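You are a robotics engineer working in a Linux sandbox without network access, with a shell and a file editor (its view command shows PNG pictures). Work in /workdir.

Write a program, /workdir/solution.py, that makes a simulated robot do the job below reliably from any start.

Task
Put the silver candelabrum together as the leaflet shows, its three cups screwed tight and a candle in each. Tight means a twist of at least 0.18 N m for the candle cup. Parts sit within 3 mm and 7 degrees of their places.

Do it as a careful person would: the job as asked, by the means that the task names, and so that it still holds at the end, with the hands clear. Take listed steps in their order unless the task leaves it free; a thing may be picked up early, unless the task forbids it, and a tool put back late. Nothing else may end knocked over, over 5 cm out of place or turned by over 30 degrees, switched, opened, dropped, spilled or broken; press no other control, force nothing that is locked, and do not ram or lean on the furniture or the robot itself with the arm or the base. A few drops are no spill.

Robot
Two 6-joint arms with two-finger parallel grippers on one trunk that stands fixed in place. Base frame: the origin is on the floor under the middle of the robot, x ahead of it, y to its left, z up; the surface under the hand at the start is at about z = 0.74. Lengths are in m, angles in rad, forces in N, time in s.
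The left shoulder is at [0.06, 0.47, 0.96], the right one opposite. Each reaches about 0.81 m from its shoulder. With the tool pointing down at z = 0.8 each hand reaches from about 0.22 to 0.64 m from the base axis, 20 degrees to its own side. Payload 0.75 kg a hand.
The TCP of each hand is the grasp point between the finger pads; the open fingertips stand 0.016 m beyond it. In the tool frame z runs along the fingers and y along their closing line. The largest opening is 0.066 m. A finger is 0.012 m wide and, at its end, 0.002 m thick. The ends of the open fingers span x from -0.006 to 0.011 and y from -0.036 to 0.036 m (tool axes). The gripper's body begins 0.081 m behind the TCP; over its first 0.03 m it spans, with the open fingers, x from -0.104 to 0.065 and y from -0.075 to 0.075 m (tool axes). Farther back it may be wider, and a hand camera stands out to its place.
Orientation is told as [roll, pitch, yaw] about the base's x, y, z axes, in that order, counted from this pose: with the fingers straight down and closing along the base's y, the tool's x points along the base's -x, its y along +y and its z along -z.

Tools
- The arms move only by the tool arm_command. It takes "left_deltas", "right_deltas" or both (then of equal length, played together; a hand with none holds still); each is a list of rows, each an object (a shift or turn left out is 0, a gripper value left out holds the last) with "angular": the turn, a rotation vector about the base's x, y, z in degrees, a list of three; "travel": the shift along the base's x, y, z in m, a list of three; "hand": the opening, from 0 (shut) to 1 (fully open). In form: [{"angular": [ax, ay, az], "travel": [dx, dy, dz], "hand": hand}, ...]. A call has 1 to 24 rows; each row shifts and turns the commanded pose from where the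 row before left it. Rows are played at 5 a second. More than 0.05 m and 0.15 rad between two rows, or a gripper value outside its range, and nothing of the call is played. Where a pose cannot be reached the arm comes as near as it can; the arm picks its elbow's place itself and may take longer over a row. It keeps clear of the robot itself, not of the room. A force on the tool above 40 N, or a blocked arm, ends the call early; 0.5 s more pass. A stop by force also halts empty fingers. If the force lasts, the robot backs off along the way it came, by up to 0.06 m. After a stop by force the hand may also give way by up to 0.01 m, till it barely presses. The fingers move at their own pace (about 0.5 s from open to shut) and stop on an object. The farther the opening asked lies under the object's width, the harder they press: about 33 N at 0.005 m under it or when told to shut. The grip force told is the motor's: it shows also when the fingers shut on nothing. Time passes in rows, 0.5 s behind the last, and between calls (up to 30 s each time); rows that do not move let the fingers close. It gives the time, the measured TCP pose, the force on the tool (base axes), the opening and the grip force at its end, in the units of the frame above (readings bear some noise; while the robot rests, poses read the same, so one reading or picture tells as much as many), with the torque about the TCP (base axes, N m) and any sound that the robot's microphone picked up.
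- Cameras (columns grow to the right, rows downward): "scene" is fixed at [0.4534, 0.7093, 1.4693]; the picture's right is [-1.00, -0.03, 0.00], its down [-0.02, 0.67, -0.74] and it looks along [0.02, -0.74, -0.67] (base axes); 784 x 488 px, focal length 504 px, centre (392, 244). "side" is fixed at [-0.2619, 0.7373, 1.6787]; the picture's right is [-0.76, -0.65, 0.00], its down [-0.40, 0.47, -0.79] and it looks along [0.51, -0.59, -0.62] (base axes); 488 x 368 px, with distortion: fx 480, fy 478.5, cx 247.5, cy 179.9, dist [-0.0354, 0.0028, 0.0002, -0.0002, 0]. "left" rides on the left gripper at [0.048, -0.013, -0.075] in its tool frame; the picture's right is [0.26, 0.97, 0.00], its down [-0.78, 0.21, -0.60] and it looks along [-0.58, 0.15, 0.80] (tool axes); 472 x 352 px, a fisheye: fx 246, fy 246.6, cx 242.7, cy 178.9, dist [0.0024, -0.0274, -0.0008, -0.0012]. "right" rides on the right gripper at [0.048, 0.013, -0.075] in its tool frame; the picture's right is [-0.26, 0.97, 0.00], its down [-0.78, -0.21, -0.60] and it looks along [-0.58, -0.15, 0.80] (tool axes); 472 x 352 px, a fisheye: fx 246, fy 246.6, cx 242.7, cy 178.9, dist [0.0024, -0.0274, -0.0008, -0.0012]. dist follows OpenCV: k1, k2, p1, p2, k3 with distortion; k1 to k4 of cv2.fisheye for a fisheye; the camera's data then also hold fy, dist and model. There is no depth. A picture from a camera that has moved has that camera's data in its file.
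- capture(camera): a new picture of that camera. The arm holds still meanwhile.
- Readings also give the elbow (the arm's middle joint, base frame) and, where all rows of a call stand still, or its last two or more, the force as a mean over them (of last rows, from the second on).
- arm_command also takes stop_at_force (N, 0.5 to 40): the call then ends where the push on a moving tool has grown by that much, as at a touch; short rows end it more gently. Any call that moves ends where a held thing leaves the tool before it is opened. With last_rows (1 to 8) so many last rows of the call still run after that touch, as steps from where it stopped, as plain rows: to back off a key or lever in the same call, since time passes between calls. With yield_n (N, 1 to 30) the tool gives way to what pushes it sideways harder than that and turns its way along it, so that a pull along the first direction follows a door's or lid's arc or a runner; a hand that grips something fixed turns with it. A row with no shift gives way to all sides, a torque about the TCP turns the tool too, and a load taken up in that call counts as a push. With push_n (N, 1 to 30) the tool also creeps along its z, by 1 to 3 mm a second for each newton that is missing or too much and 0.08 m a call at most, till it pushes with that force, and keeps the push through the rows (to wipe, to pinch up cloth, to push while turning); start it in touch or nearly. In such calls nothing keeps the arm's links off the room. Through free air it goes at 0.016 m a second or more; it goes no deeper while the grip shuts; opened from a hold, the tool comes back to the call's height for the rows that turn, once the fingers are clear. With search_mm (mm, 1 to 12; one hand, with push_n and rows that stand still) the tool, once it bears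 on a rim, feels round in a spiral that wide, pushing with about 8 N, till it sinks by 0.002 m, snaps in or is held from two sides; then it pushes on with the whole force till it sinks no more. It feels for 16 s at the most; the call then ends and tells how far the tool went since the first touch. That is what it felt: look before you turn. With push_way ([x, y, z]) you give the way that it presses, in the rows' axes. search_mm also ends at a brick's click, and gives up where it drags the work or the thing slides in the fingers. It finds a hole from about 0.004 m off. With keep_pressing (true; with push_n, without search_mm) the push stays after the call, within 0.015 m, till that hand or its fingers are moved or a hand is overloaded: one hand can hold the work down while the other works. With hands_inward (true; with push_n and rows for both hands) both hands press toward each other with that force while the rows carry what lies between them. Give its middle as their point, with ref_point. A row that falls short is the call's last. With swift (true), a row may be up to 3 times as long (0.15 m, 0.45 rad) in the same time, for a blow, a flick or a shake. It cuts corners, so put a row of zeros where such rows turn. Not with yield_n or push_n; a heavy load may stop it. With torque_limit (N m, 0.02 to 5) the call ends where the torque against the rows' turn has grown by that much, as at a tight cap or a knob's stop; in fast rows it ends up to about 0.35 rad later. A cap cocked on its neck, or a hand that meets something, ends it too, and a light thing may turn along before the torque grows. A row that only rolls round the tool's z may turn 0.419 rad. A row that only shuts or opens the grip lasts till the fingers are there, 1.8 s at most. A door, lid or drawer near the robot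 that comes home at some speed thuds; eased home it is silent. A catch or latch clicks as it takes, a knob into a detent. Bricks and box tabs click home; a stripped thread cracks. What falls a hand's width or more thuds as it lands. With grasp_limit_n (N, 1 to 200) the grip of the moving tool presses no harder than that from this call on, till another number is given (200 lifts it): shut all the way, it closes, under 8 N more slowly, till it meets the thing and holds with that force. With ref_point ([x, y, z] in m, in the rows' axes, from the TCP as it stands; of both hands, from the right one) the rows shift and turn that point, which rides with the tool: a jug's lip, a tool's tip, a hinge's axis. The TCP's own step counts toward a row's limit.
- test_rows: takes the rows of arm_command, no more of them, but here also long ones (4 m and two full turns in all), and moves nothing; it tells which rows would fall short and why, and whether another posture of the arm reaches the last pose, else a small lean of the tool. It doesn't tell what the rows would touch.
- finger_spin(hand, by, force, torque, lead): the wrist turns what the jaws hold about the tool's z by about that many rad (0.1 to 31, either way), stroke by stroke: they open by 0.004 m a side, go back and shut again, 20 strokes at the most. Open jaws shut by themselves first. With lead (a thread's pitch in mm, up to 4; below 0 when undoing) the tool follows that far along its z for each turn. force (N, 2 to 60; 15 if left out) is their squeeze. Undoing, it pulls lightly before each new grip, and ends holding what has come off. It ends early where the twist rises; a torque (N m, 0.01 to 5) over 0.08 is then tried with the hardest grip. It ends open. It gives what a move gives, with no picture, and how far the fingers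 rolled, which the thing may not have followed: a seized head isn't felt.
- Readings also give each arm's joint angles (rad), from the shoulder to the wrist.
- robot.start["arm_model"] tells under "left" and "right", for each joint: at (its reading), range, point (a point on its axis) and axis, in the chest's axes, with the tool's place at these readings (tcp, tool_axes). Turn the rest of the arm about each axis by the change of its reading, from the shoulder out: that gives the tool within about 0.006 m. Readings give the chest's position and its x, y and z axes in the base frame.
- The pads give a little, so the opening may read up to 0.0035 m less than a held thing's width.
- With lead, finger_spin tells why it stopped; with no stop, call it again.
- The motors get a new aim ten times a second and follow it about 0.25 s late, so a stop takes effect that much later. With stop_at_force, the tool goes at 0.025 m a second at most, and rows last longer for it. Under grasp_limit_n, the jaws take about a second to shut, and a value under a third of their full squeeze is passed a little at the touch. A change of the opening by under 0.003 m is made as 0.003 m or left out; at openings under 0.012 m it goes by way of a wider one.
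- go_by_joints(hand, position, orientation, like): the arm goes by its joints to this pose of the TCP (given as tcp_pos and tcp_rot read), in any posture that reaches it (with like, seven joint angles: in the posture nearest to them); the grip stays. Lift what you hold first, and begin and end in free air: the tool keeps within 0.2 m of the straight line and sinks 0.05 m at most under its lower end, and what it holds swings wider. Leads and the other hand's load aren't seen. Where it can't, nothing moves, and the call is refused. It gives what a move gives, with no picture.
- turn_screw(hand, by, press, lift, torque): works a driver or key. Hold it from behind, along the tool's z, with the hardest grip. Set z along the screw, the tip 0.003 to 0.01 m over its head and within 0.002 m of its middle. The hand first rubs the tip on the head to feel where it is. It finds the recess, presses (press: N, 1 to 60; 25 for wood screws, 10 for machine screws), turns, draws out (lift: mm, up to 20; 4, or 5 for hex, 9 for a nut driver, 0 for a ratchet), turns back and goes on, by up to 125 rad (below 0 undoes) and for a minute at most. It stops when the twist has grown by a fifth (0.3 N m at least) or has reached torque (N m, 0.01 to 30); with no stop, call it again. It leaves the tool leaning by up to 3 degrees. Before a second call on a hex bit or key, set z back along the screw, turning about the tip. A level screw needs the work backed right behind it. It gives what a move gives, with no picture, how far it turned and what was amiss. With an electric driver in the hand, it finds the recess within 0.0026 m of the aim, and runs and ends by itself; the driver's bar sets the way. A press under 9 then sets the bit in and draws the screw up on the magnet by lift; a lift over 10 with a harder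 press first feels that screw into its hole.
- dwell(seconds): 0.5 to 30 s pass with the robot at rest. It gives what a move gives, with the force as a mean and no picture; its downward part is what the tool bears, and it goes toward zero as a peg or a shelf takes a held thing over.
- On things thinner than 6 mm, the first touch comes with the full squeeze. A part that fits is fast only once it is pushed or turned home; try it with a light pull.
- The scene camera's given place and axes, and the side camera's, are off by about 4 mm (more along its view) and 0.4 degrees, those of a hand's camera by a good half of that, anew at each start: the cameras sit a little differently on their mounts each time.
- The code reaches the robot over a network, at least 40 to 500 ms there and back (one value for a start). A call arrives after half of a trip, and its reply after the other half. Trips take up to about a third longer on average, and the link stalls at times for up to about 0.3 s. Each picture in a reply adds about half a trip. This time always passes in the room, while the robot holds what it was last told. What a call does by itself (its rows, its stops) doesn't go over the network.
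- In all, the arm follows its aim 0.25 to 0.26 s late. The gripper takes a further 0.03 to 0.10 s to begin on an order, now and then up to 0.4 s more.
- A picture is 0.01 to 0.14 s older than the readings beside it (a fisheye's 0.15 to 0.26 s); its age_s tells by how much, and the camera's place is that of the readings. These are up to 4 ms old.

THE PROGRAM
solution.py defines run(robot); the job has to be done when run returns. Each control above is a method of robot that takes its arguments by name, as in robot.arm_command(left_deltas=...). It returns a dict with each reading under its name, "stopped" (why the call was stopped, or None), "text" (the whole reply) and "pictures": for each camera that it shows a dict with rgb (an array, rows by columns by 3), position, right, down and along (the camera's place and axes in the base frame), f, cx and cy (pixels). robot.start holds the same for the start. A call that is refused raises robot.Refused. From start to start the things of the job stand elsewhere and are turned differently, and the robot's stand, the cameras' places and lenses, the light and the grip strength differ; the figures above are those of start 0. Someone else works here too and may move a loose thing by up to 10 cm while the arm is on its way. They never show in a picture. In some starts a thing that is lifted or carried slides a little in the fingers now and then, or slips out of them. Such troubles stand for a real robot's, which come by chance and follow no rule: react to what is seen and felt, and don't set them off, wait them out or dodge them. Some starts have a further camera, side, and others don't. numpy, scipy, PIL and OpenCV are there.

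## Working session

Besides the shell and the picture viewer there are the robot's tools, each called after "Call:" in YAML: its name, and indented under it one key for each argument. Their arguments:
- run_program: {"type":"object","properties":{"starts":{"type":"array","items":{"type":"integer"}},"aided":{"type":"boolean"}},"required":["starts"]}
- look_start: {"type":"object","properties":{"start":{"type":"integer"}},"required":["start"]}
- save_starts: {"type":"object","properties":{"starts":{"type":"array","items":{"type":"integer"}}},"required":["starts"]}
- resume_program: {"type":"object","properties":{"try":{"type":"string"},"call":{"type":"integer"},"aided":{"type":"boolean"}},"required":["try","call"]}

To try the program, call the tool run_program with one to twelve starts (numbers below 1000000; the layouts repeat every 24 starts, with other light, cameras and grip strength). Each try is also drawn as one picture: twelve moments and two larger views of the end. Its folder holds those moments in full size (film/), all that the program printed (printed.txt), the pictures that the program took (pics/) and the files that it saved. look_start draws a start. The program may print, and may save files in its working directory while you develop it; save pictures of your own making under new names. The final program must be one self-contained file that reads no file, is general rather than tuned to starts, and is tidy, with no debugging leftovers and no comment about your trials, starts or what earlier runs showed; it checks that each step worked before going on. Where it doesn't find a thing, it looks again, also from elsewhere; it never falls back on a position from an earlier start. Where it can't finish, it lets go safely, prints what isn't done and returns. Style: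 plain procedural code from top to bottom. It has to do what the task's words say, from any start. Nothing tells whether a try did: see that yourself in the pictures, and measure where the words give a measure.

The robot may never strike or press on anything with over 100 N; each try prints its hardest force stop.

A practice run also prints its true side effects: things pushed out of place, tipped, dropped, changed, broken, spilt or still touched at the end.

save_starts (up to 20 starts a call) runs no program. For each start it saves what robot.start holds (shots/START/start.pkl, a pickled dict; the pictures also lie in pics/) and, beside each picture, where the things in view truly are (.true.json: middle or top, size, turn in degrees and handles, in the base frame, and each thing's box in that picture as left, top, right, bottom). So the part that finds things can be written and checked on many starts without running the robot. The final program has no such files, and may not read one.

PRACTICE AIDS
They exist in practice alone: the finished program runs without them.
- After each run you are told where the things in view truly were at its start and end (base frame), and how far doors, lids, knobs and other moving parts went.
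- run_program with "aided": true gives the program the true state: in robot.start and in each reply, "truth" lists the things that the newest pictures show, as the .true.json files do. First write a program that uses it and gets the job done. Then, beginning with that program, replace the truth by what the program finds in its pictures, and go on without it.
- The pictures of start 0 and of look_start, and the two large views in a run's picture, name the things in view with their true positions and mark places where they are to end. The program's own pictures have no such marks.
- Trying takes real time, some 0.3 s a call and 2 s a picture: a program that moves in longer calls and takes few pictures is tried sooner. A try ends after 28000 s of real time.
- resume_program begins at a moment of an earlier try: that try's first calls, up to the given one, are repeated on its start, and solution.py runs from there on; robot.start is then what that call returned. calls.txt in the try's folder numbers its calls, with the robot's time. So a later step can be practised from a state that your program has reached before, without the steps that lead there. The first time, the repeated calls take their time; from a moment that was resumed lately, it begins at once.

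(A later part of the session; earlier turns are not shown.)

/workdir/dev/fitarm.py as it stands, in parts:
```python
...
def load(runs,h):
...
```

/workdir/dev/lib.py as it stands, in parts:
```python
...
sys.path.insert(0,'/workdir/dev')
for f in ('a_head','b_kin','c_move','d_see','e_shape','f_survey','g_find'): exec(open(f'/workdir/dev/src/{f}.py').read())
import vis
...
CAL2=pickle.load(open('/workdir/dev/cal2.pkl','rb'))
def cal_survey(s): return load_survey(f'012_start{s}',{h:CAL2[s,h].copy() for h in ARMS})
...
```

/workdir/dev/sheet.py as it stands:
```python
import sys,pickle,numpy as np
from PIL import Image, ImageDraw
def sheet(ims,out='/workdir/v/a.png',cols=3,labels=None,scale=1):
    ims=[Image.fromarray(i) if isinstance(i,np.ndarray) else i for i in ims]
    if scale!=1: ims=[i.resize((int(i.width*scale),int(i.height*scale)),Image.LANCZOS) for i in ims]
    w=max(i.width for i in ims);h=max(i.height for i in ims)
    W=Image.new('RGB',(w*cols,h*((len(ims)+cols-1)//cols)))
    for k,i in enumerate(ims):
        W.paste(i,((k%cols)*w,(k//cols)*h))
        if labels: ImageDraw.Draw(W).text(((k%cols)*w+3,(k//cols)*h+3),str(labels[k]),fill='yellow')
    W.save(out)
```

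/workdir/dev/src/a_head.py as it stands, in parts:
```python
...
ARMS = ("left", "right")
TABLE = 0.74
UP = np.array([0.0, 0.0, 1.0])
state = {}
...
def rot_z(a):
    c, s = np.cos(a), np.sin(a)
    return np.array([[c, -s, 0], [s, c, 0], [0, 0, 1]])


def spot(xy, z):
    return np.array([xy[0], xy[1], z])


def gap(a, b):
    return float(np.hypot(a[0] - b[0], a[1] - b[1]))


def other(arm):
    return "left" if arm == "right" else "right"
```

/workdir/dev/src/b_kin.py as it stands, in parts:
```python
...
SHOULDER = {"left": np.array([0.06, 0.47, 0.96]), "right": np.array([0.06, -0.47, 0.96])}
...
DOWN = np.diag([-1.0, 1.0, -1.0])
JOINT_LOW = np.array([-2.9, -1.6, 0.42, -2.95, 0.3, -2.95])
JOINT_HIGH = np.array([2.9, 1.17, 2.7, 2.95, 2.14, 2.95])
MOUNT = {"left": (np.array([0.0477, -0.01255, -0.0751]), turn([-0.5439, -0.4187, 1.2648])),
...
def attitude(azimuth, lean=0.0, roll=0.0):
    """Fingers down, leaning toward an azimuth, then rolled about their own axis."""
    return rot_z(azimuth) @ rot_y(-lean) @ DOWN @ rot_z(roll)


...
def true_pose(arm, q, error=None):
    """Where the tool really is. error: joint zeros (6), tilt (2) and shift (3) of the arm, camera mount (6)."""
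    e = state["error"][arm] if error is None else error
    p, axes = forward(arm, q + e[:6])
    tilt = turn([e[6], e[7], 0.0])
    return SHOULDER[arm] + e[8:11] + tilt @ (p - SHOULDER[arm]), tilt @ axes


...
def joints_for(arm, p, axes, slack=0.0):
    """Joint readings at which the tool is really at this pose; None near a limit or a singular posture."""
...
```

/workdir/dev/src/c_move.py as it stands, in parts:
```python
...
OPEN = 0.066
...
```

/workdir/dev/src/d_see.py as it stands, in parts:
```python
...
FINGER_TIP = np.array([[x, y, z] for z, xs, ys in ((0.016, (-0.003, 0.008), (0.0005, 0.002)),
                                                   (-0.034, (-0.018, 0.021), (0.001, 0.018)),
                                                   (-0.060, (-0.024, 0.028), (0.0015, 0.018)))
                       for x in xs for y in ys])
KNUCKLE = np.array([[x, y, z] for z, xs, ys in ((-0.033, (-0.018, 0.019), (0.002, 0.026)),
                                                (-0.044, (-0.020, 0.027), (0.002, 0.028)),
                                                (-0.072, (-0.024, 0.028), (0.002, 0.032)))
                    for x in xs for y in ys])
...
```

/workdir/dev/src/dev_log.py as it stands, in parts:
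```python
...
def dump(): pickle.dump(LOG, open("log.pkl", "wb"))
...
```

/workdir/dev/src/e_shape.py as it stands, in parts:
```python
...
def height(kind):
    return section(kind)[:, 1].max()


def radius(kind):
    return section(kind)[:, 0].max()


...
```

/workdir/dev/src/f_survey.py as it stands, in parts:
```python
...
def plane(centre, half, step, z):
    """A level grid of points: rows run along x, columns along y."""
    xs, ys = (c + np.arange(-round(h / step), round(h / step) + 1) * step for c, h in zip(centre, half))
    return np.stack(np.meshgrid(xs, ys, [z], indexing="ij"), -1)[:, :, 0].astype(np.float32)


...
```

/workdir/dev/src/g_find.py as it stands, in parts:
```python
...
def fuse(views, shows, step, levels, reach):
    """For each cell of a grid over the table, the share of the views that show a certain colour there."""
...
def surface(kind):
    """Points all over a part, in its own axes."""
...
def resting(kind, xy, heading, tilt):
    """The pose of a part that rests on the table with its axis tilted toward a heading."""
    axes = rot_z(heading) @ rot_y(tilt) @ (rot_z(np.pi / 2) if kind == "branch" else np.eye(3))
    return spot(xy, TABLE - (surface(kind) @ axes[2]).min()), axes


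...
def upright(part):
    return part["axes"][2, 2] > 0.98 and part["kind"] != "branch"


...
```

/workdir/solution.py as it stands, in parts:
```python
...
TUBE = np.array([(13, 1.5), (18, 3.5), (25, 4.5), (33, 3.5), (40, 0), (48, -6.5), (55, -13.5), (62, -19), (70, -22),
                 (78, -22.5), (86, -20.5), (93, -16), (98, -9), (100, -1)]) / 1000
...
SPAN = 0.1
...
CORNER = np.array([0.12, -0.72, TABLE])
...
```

```bash
cd /workdir; cat > dev/src/h_room.py <<'E'

# ---------------------------------------------------------------- room to move

VOXEL = 0.006
HEIGHTS = np.arange(50) * VOXEL


def box(xs, ys, zs, step=0.016):
    """Points on the faces of a box."""
    grid = np.stack(np.meshgrid(*(np.linspace(a, b, int((b - a) / step) + 2) for a, b in (xs, ys, zs))), -1).reshape(-1, 3)
    return grid[((grid == grid.min(0)) | (grid == grid.max(0))).any(1)]


BODY = np.concatenate([box((0.03, 0.063), (-0.033, 0.033), (-0.1, -0.063)), box((-0.03, 0.03), (-0.074, 0.074), (-0.11, -0.08)),
                       box((-0.104, -0.03), (-0.028, 0.028), (-0.14, -0.082)),
                       box((-0.036, 0.036), (-0.036, 0.036), (-0.24, -0.11), 0.025)])
FINGER = np.concatenate([np.linspace(FINGER_TIP[:4], FINGER_TIP[4:8], 8).reshape(-1, 3),
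                         np.linspace(KNUCKLE[:4], KNUCKLE[8:], 4).reshape(-1, 3)])


def posts(part):
    """Upright cylinders that enclose a part, as rows of x, y, radius, bottom and top."""
    kind, p, axes = part["kind"], part["p"], part["axes"]
    if kind == "foot":
        return np.array([[*p[:2], r, p[2], p[2] + h] for r, h in ((0.0623, 0.008), (0.045, 0.026), (0.003, height(kind)))])
    if kind == "branch":
        half = [(x, 0, z, 0.005) for x, z in TUBE] + [(SPAN, 0, 0.006, 0.011), (SPAN, 0, 0.021, 0.004)]
        balls = np.r_[half, half * np.array([-1, 1, 1, 1]), [(0, 0, 0, 0.0115)]]
    elif abs(axes[2, 2]) > 0.98:
        return np.array([[*p[:2], radius(kind), *sorted([p[2], p[2] + axes[2, 2] * height(kind)])]])
    else:
        balls = np.array([(0, 0, z, radius(kind)) for z in np.linspace(0.2, 0.8, 4) * height(kind)])
    centres, r = p + balls[:, :3] @ axes.T, balls[:, 3]
    return np.c_[centres[:, :2], r, centres[:, 2] - r, centres[:, 2] + r]


def all_posts(parts):
    return np.concatenate([np.zeros((0, 5))] + [posts(part) for part in parts])


def map_room(views, parts):
    """Distances to everything that is no part of the job, and on the mat to its edge and to what stands on it."""
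    filled, seen = fuse(views, not_mat, VOXEL, HEIGHTS + 0.002, 0.45)
    cells = CORNER[:2] + VOXEL * np.stack(np.indices(filled.shape[:2]), -1)
    labels, _ = ndimage.label(ndimage.binary_opening((filled[..., 0] < 0.3) & seen[..., 0], iterations=2))
    mat = np.argwhere(labels == np.bincount(labels[labels > 0]).argmax())
    on_mat = cv2.fillConvexPoly(np.zeros(labels.shape, np.uint8), cv2.convexHull(mat[:, ::-1].astype(np.int32)), 1) > 0
    standing = (filled > 0.8) & (np.cumsum(filled, 2) > 0.78 * np.arange(1, len(HEIGHTS) + 1))
    tops = np.where(standing, HEIGHTS, -1.0).max(2)
    for x, y, r, _, _ in all_posts(parts):
        tops[np.linalg.norm(cells - [x, y], axis=2) < r + 0.009] = -1
    tops = ndimage.grey_opening(tops, 2)
    tops[~on_mat & (cells[..., 0] < 0.4)] = 0.006
    tops[cells[..., 0] < 0.18] = 0.096
    solid_cells = HEIGHTS <= tops[..., None] + 1e-6
    state["room"] = (ndimage.distance_transform_edt(~solid_cells) - ndimage.distance_transform_edt(solid_cells)) * VOXEL - 0.003
    state["floor"] = ndimage.distance_transform_edt(on_mat & (tops < 0)) * VOXEL
    state["tops"] = tops  # dev


def floor_room(spots):
    return ndimage.map_coordinates(state["floor"], (np.atleast_2d(spots)[:, :2] - CORNER[:2]).T / VOXEL, order=1)


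def distances(points, obstacles):
    """From each point to the nearest fixed thing or post, below zero inside it."""
    fixed = ndimage.map_coordinates(state["room"], (points - CORNER).T / VOXEL, order=1, mode="nearest")
    fixed += np.maximum(points[:, 2] - TABLE - HEIGHTS[-1], 0)
    low, high = points.min(0) - 0.04, points.max(0) + 0.04
    reach = obstacles[:, 2:3]
    near = ((obstacles[:, :2] + reach > low[:2]) & (obstacles[:, :2] - reach < high[:2])).all(1) & (obstacles[:, 4] > low[2])
    x, y, r, bottom, top = obstacles[near].T[..., None]
    beside = np.hypot(points[:, 0] - x, points[:, 1] - y) - r
    above = np.maximum(points[:, 2] - top, bottom - points[:, 2])
    apart = np.hypot(np.maximum(beside, 0), np.maximum(above, 0)) + np.minimum(np.maximum(beside, above), 0)
    return np.minimum(fixed, apart.min(0, initial=0.04))


def in_tool(held):
    points = surface(held["kind"])
    return held["p"] + points[::len(points) // (200 if held["kind"] in ("foot", "branch") else 70)] @ held["axes"].T


def clearance(poses, width, obstacles, held=None):
    """The least room that a hand, and what it holds, has at these poses."""
    finger = FINGER + [0, width / 2, 0]
    points = np.concatenate([BODY, finger, finger * [1, -1, 1]] + ([in_tool(held)] if held else []))
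    body = np.arange(len(points)) < len(BODY)
    least = 0.04
    for p, axes in poses:
        placed = p + points @ axes.T
        over_table = np.where(body, placed[:, 2] - TABLE - 0.006, 10 * (placed[:, 2] - TABLE))
        least = min(least, (distances(placed, obstacles) - 0.006 * body).min(), over_table.min())
    return float(least)


def raised(arm, q, rise):
    """Joint readings with the tool higher: straight up if the arm can, else by tipping it at the shoulder."""
    p, axes = true_pose(arm, q)
    higher = joints_for(arm, p + UP * rise, axes, 0.03)
    if higher is not None and np.abs(higher - q).max() < 0.9:
        return higher
    return q - np.array([0, rise / max(gap(p, SHOULDER[arm]), 0.25), 0, 0, 0, 0])


def route(arm, start, goal, width, obstacles, held=None):
    """Corners of a joint path that rises as little as it must to keep clear of things; None if there is no such path."""
    @functools.cache
    def room(a, b):
        a, b = np.array(a), np.array(b)
        count = int(np.abs((b - a) * [30, 30, 20, 8, 12, 8]).max()) + 2
        return clearance([true_pose(arm, q) for q in np.linspace(a, b, count)], width, obstacles, held)

    start, goal = tuple(start), tuple(goal)
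    needed = [min(room(q, q) - 0.003, 0.012) for q in (start, goal)]
    rises = sorted(itertools.product((0, 0.03, 0.06, 0.1, 0.15, 0.2, 0.26), repeat=2), key=lambda r: r[0] + r[1] + max(r))
    for margin in (0.02, 0.008):
        for up, down in rises:
            a, b = (tuple(raised(arm, np.array(q), rise)) if rise else q for q, rise in ((start, up), (goal, down)))
            if room(start, a) >= needed[0] and room(b, goal) >= needed[1] and room(a, a) >= margin <= room(b, b) and room(a, b) >= margin:
                return [np.array(q) for q in dict.fromkeys((start, a, b, goal))]
    return None
E
cat > dev/src/i_plan.py <<'E'

# ---------------------------------------------------------------- planning

ORDER = ("collar", "stem", "knop", "branch", "riser", "pan", "cup", "nozzle", "candle")
TRIPLE = ORDER[5:]
# Heights over the foot's underside: where a part ends on the middle socket, and where it begins to slide on.
SEAT = {"collar": 0.026, "stem": 0.042, "knop": 0.090, "branch": 0.117, "riser": 0.126, "pan": 0.152, "cup": 0.154,
        "nozzle": 0.1715, "candle": 0.1735}
MOUTH = dict.fromkeys(ORDER, 0.1635) | {"branch": 0.1725, "nozzle": 0.190, "candle": 0.1935}
OUTER_DROP = 0.022
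# Where a part is gripped: the height on its axis, the place for it on the pads (x and z), and its width there.
GRIP = {"foot": (0.11, 0.003, 0.002, 0.006), "collar": (0.011, 0.003, 0.008, 0.036), "stem": (0.019, 0.003, 0.006, 0.038),
        "knop": (0.0105, 0.003, 0.008, 0.032), "branch": (0.0, 0.003, 0.008, 0.025), "riser": (0.014, 0.003, 0.008, 0.024),
        "pan": (0.0095, 0.003, 0.008, 0.053), "cup": (0.022, 0.0015, 0.005, 0.034), "nozzle": (0.0205, 0.003, 0.008, 0.040),
        "candle": (0.045, 0.003, 0.004, 0.020)}
HOVER = 0.035
HEADINGS = np.radians(np.arange(0, 360, 15))


def sockets(kind):
    return (0, 1, 2) if kind in TRIPLE else (0,)


def socket_places(site, heading):
    """Where each socket's heights are counted from."""
    along = SPAN * rot_z(heading)[:, 0]
    return [spot(site, TABLE), spot(site, TABLE - OUTER_DROP) + along, spot(site, TABLE - OUTER_DROP) - along]


def seated(kind, index):
    axes = rot_z(state["heading"]) if kind == "branch" else np.eye(3)
    return {"kind": kind, "p": state["sockets"][index] + UP * SEAT[kind], "axes": axes}


def world_now(*without):
    parts = [part for part in state["loose"] + [state["foot"]] if not any(part is w for w in without)]
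    return all_posts(parts + [seated(*place) for place in state["done"]])


def world_then(kind, index, part):
    """The obstacles at the time when a part is due on a socket."""
    stage = ORDER.index(kind)
    built = [seated(k, i) for k in ORDER[:stage + 1] for i in sockets(k) if (k, i) != (kind, index)]
    loose_parts = [p for p in state["loose"] if p is not part and ORDER.index(p["kind"]) >= stage]
    return all_posts(built + loose_parts + [dict(state["foot"], p=state["sockets"][0])])


def grips(part):
    """The tool's possible attitudes in a part's axes, each with its class, its pad point and the part's width."""
    kind = part["kind"]
    _, x, z, width = GRIP[kind]
    pad = np.array([x, 0, z])
    if kind == "branch":
        faces = [(attitude(*np.radians([azimuth + swing, 90, roll])), np.array([x, 0, 0.0205]), 0.018)
                 for azimuth in (90, -90) for swing in (0, 20, -20, 35, -35) for roll in (90, -90)]
        flanks = [(attitude(*np.radians([azimuth, lean])), pad, width) for azimuth in (0, 180) for lean in (0, 15, -15)]
        return [(k, *grip) for k, grip in enumerate(faces + flanks)]
    if upright(part):
        return [(lean, attitude(azimuth, np.radians(lean)), pad, width) for lean in (0, 20, 35, 45, 55) for azimuth in HEADINGS]
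    return [(lean, attitude(azimuth, np.radians(lean)), pad, width) for lean in range(-175, 181, 5) for azimuth in (0, np.pi)]


def strain(q):
    """How awkward a posture is: near a limit, or so stretched that the joints stick."""
    margin = np.minimum(q - JOINT_LOW, JOINT_HIGH - q)
    return float(np.exp(-margin / [0.2, 0.1, 0.3, 0.2, 0.15, 0.3]) @ [1, 2, 3, 0.5, 1.5, 0.3])


def judge(arm, p, axes, width, obstacles, rise, limit=np.inf):
    """The cost of coming straight down to a pose; infinite if the arm can't, the hand has no room or it passes a limit."""
    joints = [joints_for(arm, p + UP * h, axes) for h in (0, rise)]
    if joints[0] is None or joints[1] is None or np.abs(joints[0] - joints[1]).max() > 0.7:
        return np.inf
    cost = max(map(strain, joints))
    if cost >= limit:
        return np.inf
    room = clearance([(p + UP * h, axes) for h in (0, rise / 2, rise)], width, obstacles)
    return cost + 3 * np.exp(-room / 0.007) if room > 0.001 else np.inf


def grasp(part, arm, grip):
    """The tool's pose for a grip on a part, with the fingertips kept off the table, and how the part then sits in it."""
    _, turned, pad, width = grip
    axes = part["axes"] @ turned
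    p = part["p"] + GRIP[part["kind"]][0] * part["axes"][:, 2] - axes @ pad
    lowest = p[2] + min(((FINGER_TIP + [0, width / 2, 0]) * [1, side, 1] @ axes[2]).min() for side in (1, -1))
    p = p + axes[:, 2] * min(lowest - TABLE - 0.0014, 0) / max(-axes[2, 2], 0.5)
    top = posts(part)[:, 4].max()
    return {"arm": arm, "grip": grip, "p": p, "axes": axes, "open": min(width + (0.024 if width < 0.01 else 0.015), OPEN),
            "rise": max(0.04, top + 0.018 - lowest),
            "held": {"kind": part["kind"], "p": (part["p"] - p) @ axes, "axes": turned.T}}


def ways_up(part):
    """A part as it lies, and end for end if that makes no difference to it."""
    if part["kind"] not in ("collar", "knop", "riser") or upright(part):
        return [part]
    return [part, dict(part, p=part["p"] + height(part["kind"]) * part["axes"][:, 2], axes=part["axes"] * [-1, 1, -1])]


def pickups(part, obstacles):
    """The cheapest grasp of each class for each arm."""
    best = {}
    for way, lying in enumerate(ways_up(part)):
        own = posts(part)[2:] if part["kind"] == "foot" else np.zeros((0, 5))
        for arm, grip in itertools.product(ARMS, grips(lying)):
            if (lying["axes"] @ grip[1])[2, 2] > -0.5 or gap(part["p"], SHOULDER[arm]) > 0.82:
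                continue
            pick, key = dict(grasp(lying, arm, grip), way=way), (arm, grip[0])
            limit = best[key]["cost"] if key in best else np.inf
            pick["cost"] = judge(arm, pick["p"], pick["axes"], pick["open"], np.r_[obstacles, own], pick["rise"], limit)
            if pick["cost"] < limit:
                best[key] = pick
    return sorted(best.values(), key=lambda pick: pick["cost"])


def holding(held, p, axes):
    """The tool's pose that brings a held part to a pose."""
    tool_axes = axes @ held["axes"].T
    return p - tool_axes @ held["p"], tool_axes


def placement(pick, p, axes, obstacles, rise, extra=lambda heading, pose: 0.0):
    """The cheapest heading at which to bring a held part down to a pose. Returns the cost and the part's axes."""
    best = np.inf, axes
    for heading in HEADINGS:
        turned = rot_z(heading) @ axes
        pose = holding(pick["held"], p, turned)
        cost = judge(pick["arm"], *pose, pick["open"], obstacles, rise, best[0])
        if cost < best[0] and distances(pose[0] + UP * rise + in_tool(pick["held"]) @ pose[1].T, obstacles).min() > 0.004:
            best = min(best, (cost + extra(heading, pose), turned), key=lambda option: option[0])
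    return best


def heading_cost(site, heading):
    """How hard the outer sockets are to reach with the fingers straight down, should the branch turn a little."""
    cost = 0.0
    for slip in (-0.35, 0, 0.35):
        for place in socket_places(site, heading + slip)[1:]:
            cost += min(np.exp((gap(place, SHOULDER[arm]) - 0.55) / 0.02) + 0.3 * (arm != state["busy"]) for arm in ARMS)
            cost += np.exp((0.12 - distances(np.array([spot(place, 1.0)]) + [[0.08, 0, 0]], np.zeros((0, 5)))[0] - 0.08) / 0.01)
    return float(cost)


def mounting(pick, index, obstacles):
    """The cost of putting a held part on a socket, and the part's axes as it goes on."""
    kind, arm, base = pick["held"]["kind"], pick["arm"], state["sockets"][index]
    lean = np.degrees(np.arccos(np.clip(-pick["held"]["axes"][2, 2], -1, 1)))
    if kind == "cup" and lean > 8:
        return np.inf, np.eye(3)

    def extra(heading, pose):
        if kind == "branch":
            return heading_cost(base, heading)
        if kind == "cup":
            return 0.3 * (joints_for(arm, *pose)[5] + 3)
        return 0.02 * abs(lean - 35) if kind in ORDER[:2] else 0.012 * lean

    low = max(SEAT[kind], MOUTH[kind] - 0.02)
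    return placement(pick, base + UP * low, np.eye(3), obstacles, MOUTH[kind] + HOVER - low, extra)


def direct(part, index, known):
    """The cheapest way for one arm to take a part straight to a socket; `known` keeps the mountings worked out so far."""
    obstacles = world_then(part["kind"], index, part)
    best = {"total": np.inf}
    for pick in pickups(part, obstacles):
        if pick["cost"] < best["total"]:
            key = index, pick["arm"], pick["grip"][0]
            if key not in known:
                known[key] = mounting(pick, index, obstacles)
            best = min(best, dict(pick, total=pick["cost"] + known[key][0], goal=known[key][1]), key=lambda p: p["total"])
    return best


def assignment(kind):
    """Pair the loose parts of a kind with its empty sockets. Gives (part, socket, plan) in the order of the sockets."""
    parts, known = [p for p in state["loose"] if p["kind"] == kind], {}
    empty = [i for i in sockets(kind) if (kind, i) not in state["done"]][:len(parts)]
    plans = [{i: direct(part, i, known) for i in empty} for part in parts]

    def cost(k, i):
        return min(plans[k][i]["total"], 20 + gap(parts[k]["p"], state["sockets"][i]))

    order = min(itertools.permutations(range(len(parts)), len(empty)), key=lambda o: sum(map(cost, o, empty)))
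    return [(parts[k], i, plans[k][i]) for k, i in zip(order, empty)]


def free_spots(kind, arm, goal_arm, obstacles):
    """Open places on the mat that one arm can reach, those first that suit the other arm too."""
    spots = plane((0.46, 0.0), (0.22, 0.56), 0.01, TABLE).reshape(-1, 3).astype(float)
    size = 0.03 if kind == "branch" else radius(kind)
    apart = np.hypot(*(spots[:, None, :2] - obstacles[:, :2]).T).T - obstacles[:, 2] - 0.02 * (obstacles[:, 4] > 0.8)
    room = np.minimum(apart.min(1), floor_room(spots)) - size
    own, next_one = (np.linalg.norm((spots - SHOULDER[a])[:, :2], axis=1) for a in (arm, goal_arm))
    cost = 3 * np.exp(-room / 0.025) + np.exp((own - 0.66) / 0.03) + ((next_one - 0.44) / 0.14) ** 2 + 99 * (room < 0.008)
    found = []
    while len(found) < 10 and cost.min() < 20:
        found.append((cost.min(), spots[cost.argmin()]))
        cost[np.linalg.norm(spots - found[-1][1], axis=1) < 0.035] = 99
    return found


def relay(part, index, keep_clear=np.zeros((0, 5))):
    """A grasp and a resting pose that bring a part nearer to going on its socket; None if there is none."""
    kind, known = part["kind"], {}
    now = world_now(part)
    later = np.r_[now, world_then(kind, index, part), keep_clear]
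    goal_arm = min(ARMS, key=lambda arm: gap(SHOULDER[arm], state["sockets"][index]))
    picks = pickups(part, now)
    best = {"total": np.inf}
    for arm in {pick["arm"] for pick in picks}:
        goals = ARMS if kind in ORDER[:5] and arm != goal_arm else (goal_arm,)
        for spot_cost, place in sorted((s for goal in goals for s in free_spots(kind, arm, goal, later)), key=lambda s: s[0]):
            if spot_cost > best["total"] or gap(place, part["p"]) < 0.03 and upright(part):
                continue
            p, axes = resting(kind, place, 0.0, np.pi / 2 if kind == "branch" else 0.0)
            options = [(pick["cost"] + cost, pick, turned) for pick in [k for k in picks if k["arm"] == arm][:14]
                       for cost, turned in [placement(pick, p, axes, now, pick["rise"])] if cost < np.inf]
            if options:
                cost, pick, turned = min(options, key=lambda option: option[0])
                before = dict(part)
                part.update(p=p, axes=turned)
                onward = min(direct(part, index, known)["total"], 12 + 20 * gap(place, SHOULDER[goal_arm]))
                part.update(before)
                best = min(best, dict(pick, total=spot_cost + cost + onward, rest=(p, turned)), key=lambda b: b["total"])
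    return best if best["total"] < np.inf else None


def choose_site():
    """Where to build: well within one arm's reach, near the other's, with room around and few parts in the way."""
    foot, parts = state["foot"], state["loose"]
    state["busy"] = min(ARMS, key=lambda arm: sum(gap(p["p"], SHOULDER[arm]) for p in parts if p["kind"] in TRIPLE))
    sites = np.r_[plane((0.4, 0.0), (0.12, 0.3), 0.01, TABLE).reshape(-1, 3), [spot(foot["p"], TABLE)]]
    near, far = (np.linalg.norm((sites - SHOULDER[arm])[:, :2], axis=1) for arm in (state["busy"], other(state["busy"])))
    cost = ((near - 0.47) / 0.03) ** 2 + np.exp((far - 0.63) / 0.03) + 3 * np.exp((0.075 - floor_room(sites)) / 0.01)
    cost += np.exp((0.33 - sites[:, 0]) / 0.02)
    for x, y, r, _, _ in (posts(part)[-1] for part in parts):
        apart = np.linalg.norm(sites[:, :2] - [x, y], axis=1) - r
        cost += 0.6 * (apart < 0.075) + 0.4 * np.exp(-apart / 0.08)
    cost[-1] -= 1.0
    site = sites[cost.argmin()]
    state["heading"] = min(HEADINGS, key=lambda heading: heading_cost(site, heading))
    state["sockets"] = socket_places(site, state["heading"])
E
sed -i 's/JOINT_LOW = np.array(\[-2.9, -1.6, 0.42,/JOINT_LOW = np.array([-2.9, -1.6, 0.38,/; s/JOINT_HIGH = np.array(\[2.9, 1.17,/JOINT_HIGH = np.array([2.9, 1.205,/' dev/src/b_kin.py
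sed -i "s/'g_find')/'g_find','h_room','i_plan')/" dev/lib.py
cat > dev/t5.py <<'E'
exec(open('/workdir/dev/lib.py').read())
import time
R=pickle.load(open('dev/found.pkl','rb')); ims=[]; M={}
for s in (0,2,6,9,13,17):
    V,T=cal_survey(s); t=time.time(); map_room(V,R[s]); print(time.time()-t); M[s]=(state['room'],state['floor'])
    im=np.dstack([np.clip(state['tops']*2500+60,0,255)*(state['tops']>=0),np.clip(state['floor']*600,0,255),np.clip(state['tops']*800,0,255)]).astype(np.uint8)
    im=cv2.resize(im,None,fx=3,fy=3,interpolation=0)
    for x,y,r,_,_ in all_posts(R[s]): cv2.circle(im,(int((y-CORNER[1])/VOXEL*3+1),int((x-CORNER[0])/VOXEL*3+1)),int(r/VOXEL*3),(255,255,255),1)
    ims.append(top(im))
sheet(ims,cols=2); pickle.dump(M,open('dev/maps.pkl','wb'))
E
python3 dev/t5.py
```

```text
2.1081719398498535
1.872922658920288
1.7880749702453613
1.7768499851226807
1.7901110649108887
1.7492828369140625
```

View /workdir/v/a.png

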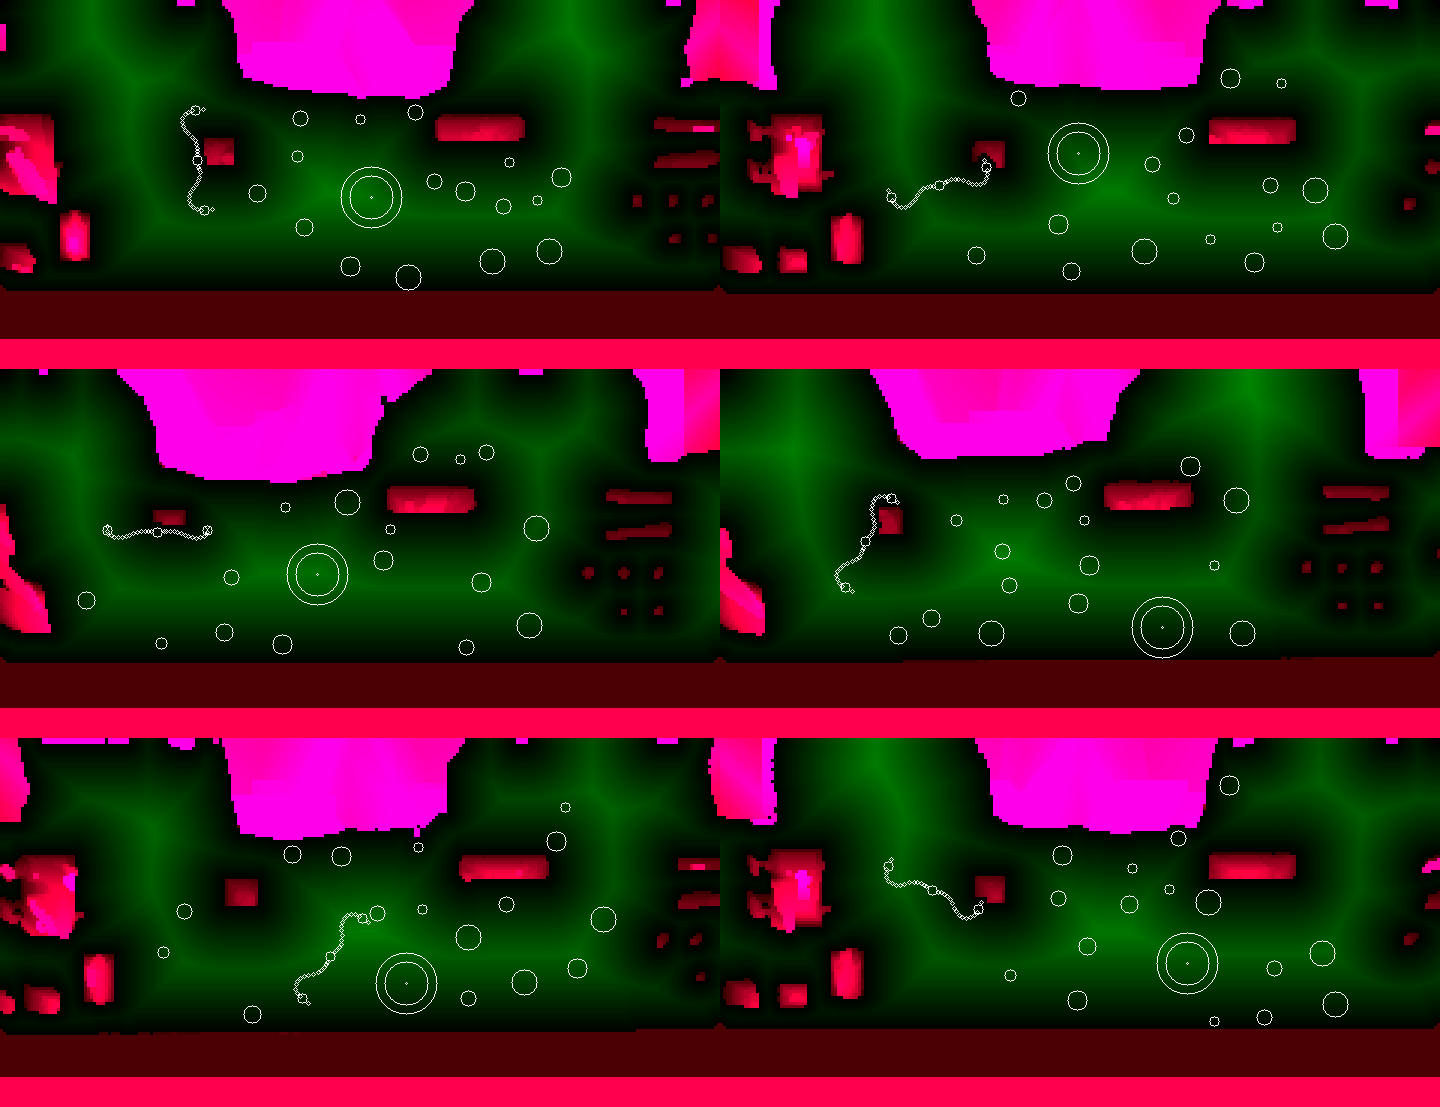

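```bash
cd /workdir; cat > dev/t6.py <<'E'
exec(open('/workdir/dev/lib.py').read())
import time,copy
R=pickle.load(open('dev/found.pkl','rb')); M=pickle.load(open('dev/maps.pkl','rb'))
def d(pick): return '%s%s:%.1f'%(pick['arm'][0],pick['grip'][0],pick['total']) if pick['total']<np.inf else 'NONE'
for s in [int(a) for a in sys.argv[1:]] or (0,2,6,9,13,17):
    state['error']={h:CAL2[s,h].copy() for h in ARMS}; state['room'],state['floor']=M[s]; P=copy.deepcopy(R[s]); t=time.time()
    state.update(foot=[p for p in P if p['kind']=='foot'][0],loose=[p for p in P if p['kind']!='foot'],done=[])
    choose_site(); print('start',s,'site',state['sockets'][0][:2],np.degrees(state['heading']),'foot',state['foot']['p'][:2],[round(k['cost'],1) for k in pickups(state['foot'],world_now(state['foot']))][:3])
    state['foot']['p']=state['sockets'][0]
    for kind in ORDER:
        for _ in range(5):
            A=assignment(kind); bad=[a for a in A if a[2]['total']==np.inf]
            if not bad: break
            part,i,_=bad[0]; r=relay(part,i); print('   relay',kind,i,part['p'][:2].round(2),r and (d(r),r['rest'][0][:2].round(2)),'%.0fs'%(time.time()-t))
            if r is None: break
            part.update(p=r['rest'][0],axes=r['rest'][1])
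        if kind=='branch' and A[0][2]['total']<np.inf:
            g=A[0][2]['goal']; state['heading']=np.arctan2(g[1,0],g[0,0]); state['sockets']=socket_places(state['sockets'][0],state['heading']); print('   heading',np.degrees(state['heading']).round())
        print('  ',kind,[(tuple(a[0]['p'][:2].round(2).tolist()),d(a[2])) for a in A])
    print('   %.0fs'%(time.time()-t))
E
python3 dev/t6.py 0 9
```

```text
start 0 site [ 0.37 -0.09] 135.0 foot [ 0.4605 -0.025 ] [np.float64(0.7), np.float64(0.7), np.float64(0.7)]
   collar [((0.47, 0.2), 'l35:1.2')]
   stem [((0.4, 0.11), 'l35:0.6')]
   knop [((0.62, 0.12), 'l35:3.3')]
   relay branch 0 [0.53 0.32] None 0s
   branch [((0.53, 0.32), 'NONE')]
   riser [((0.54, 0.12), 'l35:1.4')]
   pan [((0.35, -0.38), 'r20:1.5'), ((0.3, -0.1), 'r35:3.2'), ((0.33, -0.27), 'r0:1.2')]
   relay cup 0 [ 0.63 -0.11] None 3s
   cup [((0.63, -0.11), 'NONE'), ((0.44, -0.29), 'r0:2.7'), ((0.49, -0.15), 'NONE')]
   nozzle [((0.5, -0.41), 'r20:1.1'), ((0.32, 0.02), 'l45:2.5'), ((0.47, -0.21), 'r45:3.1')]
   candle [((0.45, -0.36), 'r20:1.1'), ((0.62, -0.0), 'r45:4.7'), ((0.53, -0.3), 'r0:1.0')]
   5s
start 9 site [ 0.36 -0.09] 315.0 foot [ 0.3396 -0.1664] [np.float64(0.6), np.float64(0.6), np.float64(0.6)]
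   collar [((0.32, 0.36), 'l35:1.4')]
   stem [((0.36, 0.29), 'l35:0.7')]
   knop [((0.49, 0.15), 'l35:1.5')]
   heading -30.0
   branch [((0.51, 0.43), 'l11:10.2')]
   riser [((0.55, 0.25), 'l35:1.3')]
   pan [((0.33, -0.33), 'r20:1.4'), ((0.59, -0.32), 'r20:1.1'), ((0.33, 0.17), 'l20:1.1')]
   relay cup 0 [0.59 0.07] ('l35:7.8', array([0.33, 0.05])) 3s
   relay cup 1 [0.63 0.01] None 4s
   cup [((0.33, 0.05), 'r0:4.6'), ((0.63, 0.01), 'NONE'), ((0.42, 0.14), 'l0:3.2')]
   nozzle [((0.46, -0.02), 'l45:2.3'), ((0.66, -0.22), 'r20:3.5'), ((0.39, 0.0), 'l35:1.5')]
   candle [((0.46, -0.27), 'r0:1.0'), ((0.55, -0.01), 'r35:2.4'), ((0.59, 0.15), 'l35:1.5')]
   6s
```

```bash
cd /workdir; ls -la dev dev/src; wc -l dev/src/*.py; cat dev/lib.py dev/ex.sh
```

```text
dev:
total 78296
drwxr-xr-x 3 agent agent     4096 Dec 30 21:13 .
drwxr-xr-x 9 agent agent     4096 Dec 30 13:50 ..
-rw-r--r-- 1 agent agent     1182 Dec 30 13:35 an1.py
-rw-r--r-- 1 agent agent     1197 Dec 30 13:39 an2.py
-rw-r--r-- 1 agent agent     1489 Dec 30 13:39 an3.py
-rw-r--r-- 1 agent agent     1465 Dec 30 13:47 an4.py
-rw-r--r-- 1 agent agent     2455 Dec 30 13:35 base_body.py
-rw-r--r-- 1 agent agent     1165 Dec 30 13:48 cal.pkl
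-rw-r--r-- 1 agent agent     2197 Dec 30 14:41 cal2.pkl
-rw-r--r-- 1 agent agent     3672 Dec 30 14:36 design.py
-rw-r--r-- 1 agent agent     1326 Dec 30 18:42 e10.py
-rw-r--r-- 1 agent agent     1302 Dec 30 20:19 e11.py
-rw-r--r-- 1 agent agent     1753 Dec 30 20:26 e12.py
-rw-r--r-- 1 agent agent      401 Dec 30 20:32 e13.py
-rw-r--r-- 1 agent agent     2799 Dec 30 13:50 e5.py
-rw-r--r-- 1 agent agent     1487 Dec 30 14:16 e6.py
-rw-r--r-- 1 agent agent     1959 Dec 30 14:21 e7.py
-rw-r--r-- 1 agent agent      178 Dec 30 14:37 e8.py
-rw-r--r-- 1 agent agent     1735 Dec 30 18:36 e9.py
-rw-r--r-- 1 agent agent     2163 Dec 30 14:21 ecommon.py
-rwxr-xr-x 1 agent agent      109 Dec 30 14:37 ex.sh
-rw-r--r-- 1 agent agent     2943 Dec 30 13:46 fitarm.py
-rw-r--r-- 1 agent agent     2185 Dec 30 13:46 fitarm2.py
-rw-r--r-- 1 agent agent     1660 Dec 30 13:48 fitarm3.py
-rw-r--r-- 1 agent agent    21683 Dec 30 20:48 found.pkl
-rw-r--r-- 1 agent agent     2600 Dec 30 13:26 kin.py
-rw-r--r-- 1 agent agent     2699 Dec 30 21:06 lib.py
-rw-r--r-- 1 agent agent 72265646 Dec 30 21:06 maps.pkl
-rwxr-xr-x 1 agent agent      103 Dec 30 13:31 mk.sh
-rw-r--r-- 1 agent agent     2041 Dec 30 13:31 p2.py
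-rw-r--r-- 1 agent agent     1363 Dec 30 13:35 p3.py
-rw-r--r-- 1 agent agent     1951 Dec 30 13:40 p4.py
-rw-r--r-- 1 agent agent     3665 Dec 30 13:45 pnp.py
-rw-r--r-- 1 agent agent  1473316 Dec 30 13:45 pnp_004_start0.pkl
-rw-r--r-- 1 agent agent  1475868 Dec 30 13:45 pnp_004_start17.pkl
-rw-r--r-- 1 agent agent  1413885 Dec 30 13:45 pnp_004_start9.pkl
-rw-r--r-- 1 agent agent  1697302 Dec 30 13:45 pnp_006_start17.pkl
-rw-r--r-- 1 agent agent  1634479 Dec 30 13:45 pnp_006_start9.pkl
-rw-r--r-- 1 agent agent     2316 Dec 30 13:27 probe_body.py
-rw-r--r-- 1 agent agent      620 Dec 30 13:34 sheet.py
-rw-r--r-- 1 agent agent      461 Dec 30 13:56 show.py
drwxr-xr-x 2 agent agent     4096 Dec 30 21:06 src
-rw-r--r-- 1 agent agent      661 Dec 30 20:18 t1.py
-rw-r--r-- 1 agent agent      710 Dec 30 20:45 t2.py
-rw-r--r-- 1 agent agent      519 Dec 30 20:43 t3.py
-rw-r--r-- 1 agent agent     2276 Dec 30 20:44 t4.py
-rw-r--r-- 1 agent agent      690 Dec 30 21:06 t5.py
-rw-r--r-- 1 agent agent     1592 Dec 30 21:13 t6.py
-rw-r--r-- 1 agent agent     1072 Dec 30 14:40 t_cal.py
-rw-r--r-- 1 agent agent     2387 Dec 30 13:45 vis.py

dev/src:
total 88
drwxr-xr-x 2 agent agent  4096 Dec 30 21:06 .
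drwxr-xr-x 3 agent agent  4096 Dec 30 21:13 ..
-rw-r--r-- 1 agent agent  1003 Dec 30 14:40 a_head.py
-rw-r--r-- 1 agent agent  3052 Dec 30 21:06 b_kin.py
-rw-r--r-- 1 agent agent  7760 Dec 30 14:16 c_move.py
-rw-r--r-- 1 agent agent  2892 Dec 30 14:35 d_see.py
-rw-r--r-- 1 agent agent  1810 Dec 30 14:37 dev_log.py
-rw-r--r-- 1 agent agent  9170 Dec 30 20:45 e_shape.py
-rw-r--r-- 1 agent agent  6999 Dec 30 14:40 f_survey.py
-rw-r--r-- 1 agent agent  8737 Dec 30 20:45 g_find.py
-rw-r--r-- 1 agent agent  6411 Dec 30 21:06 h_room.py
-rw-r--r-- 1 agent agent 13010 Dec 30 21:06 i_plan.py
   49 dev/src/a_head.py
   75 dev/src/b_kin.py
  181 dev/src/c_move.py
   56 dev/src/d_see.py
   33 dev/src/dev_log.py
  169 dev/src/e_shape.py
  134 dev/src/f_survey.py
  166 dev/src/g_find.py
  122 dev/src/h_room.py
  244 dev/src/i_plan.py
 1229 total
import sys,pickle,json,glob
sys.path.insert(0,'/workdir/dev')
for f in ('a_head','b_kin','c_move','d_see','e_shape','f_survey','g_find','h_room','i_plan'): exec(open(f'/workdir/dev/src/{f}.py').read())
import vis
from sheet import sheet
np.set_printoptions(precision=4, suppress=True, linewidth=200)
CAL=pickle.load(open('/workdir/dev/cal.pkl','rb'))
def truecam(l,s):
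    c=vis.camera(l['pic']); h=l['cam']
    if h in ARMS:
        state['reply']=l['r']; q=read_joints(h); c['o'],c['R']=true_camera(h,q,CAL[s,h]); c['q']=q
    return c
def ortho(c,o,u,v,nu,nv,res):
    a,b=np.meshgrid((np.arange(nu)-nu/2+.5)*res,(nv/2-.5-np.arange(nv))*res)
    P=o+a[...,None]*u+b[...,None]*v
    return np.clip(vis.sample(c['img'],vis.project(c,P)),0,255).astype(np.uint8)
def grid(im,res,step=0.01):
    im=im.copy(); nv,nu=im.shape[:2]; k=step/res
    for i in range(-40,41):
        for j in range(-40,41):
            x,y=int(round(nu/2+i*k)),int(round(nv/2+j*k))
            if 0<=x<nu and 0<=y<nv: cv2.circle(im,(x,y),2 if i%5==0 and j%5==0 else 1,(255,0,255) if i and j else (0,255,255),-1)
    return im
def note(*a): print(*a)
def mm(v): return np.round(np.asarray(v) * 1000, 1)
def view_of(l):
    state['reply']=l['r']; return make_view(l['cam'],l['pic'])
def use_cal(s): state['error']={h:CAL[s,h].copy() for h in ARMS}
def overlay(view,kind,pose,flanks=True,size=220,half=None):
    pts,_,_=visible_edges(view,kind,*pose,flanks)
    if not len(pts): return np.zeros((size,size,3),np.uint8)
    uv=project(view,pose[0]+pts@pose[1].T); c=(uv.max(0)+uv.min(0))/2; h=half or max((uv.max(0)-uv.min(0)).max()*0.65,12); k=size/(2*h)
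    M=np.array([[k,0,size/2-k*c[0]],[0,k,size/2-k*c[1]]]); im=cv2.warpAffine(np.clip(255*(view['rgb']/255)**.8,0,255).astype(np.uint8),M,(size,size),flags=cv2.INTER_CUBIC)
    for u in uv@M[:,:2].T+M[:,2]: cv2.circle(im,(int(u[0]*4),int(u[1]*4)),4,(255,0,255),-1,cv2.LINE_AA,2)
    return im
def load_survey(run,cal=None):
    L=pickle.load(open(f'/workdir/runs/{run}/log.pkl','rb')); state['mat']={}
    state['error']=cal or {h:np.zeros(17) for h in ARMS}
    V=[view_of(l) for l in L if l['cam'] in ARMS][:32]
    for h in ARMS: learn_mat(h,[v for v in V if v['arm']==h])
    T={}
    for l in L[:33]:
        for t in l['truth'] or []: T.setdefault((t['name'],tuple(t['centre'])),t)
    return V,list(T.values())
def kind_of(t): return [k for k in list(SECTION)+['branch'] if k in t['name'].split()[-1]][0] if t['name'].split()[-1] in list(SECTION)+['branch'] else None
CAL2=pickle.load(open('/workdir/dev/cal2.pkl','rb'))
def cal_survey(s): return load_survey(f'012_start{s}',{h:CAL2[s,h].copy() for h in ARMS})
def top(a): return np.ascontiguousarray(a[::-1,::-1])
cd /workdir; cat dev/src/[a-z]_*.py dev/src/dev_log.py "$@" > solution.py; python3 -m py_compile solution.py
```

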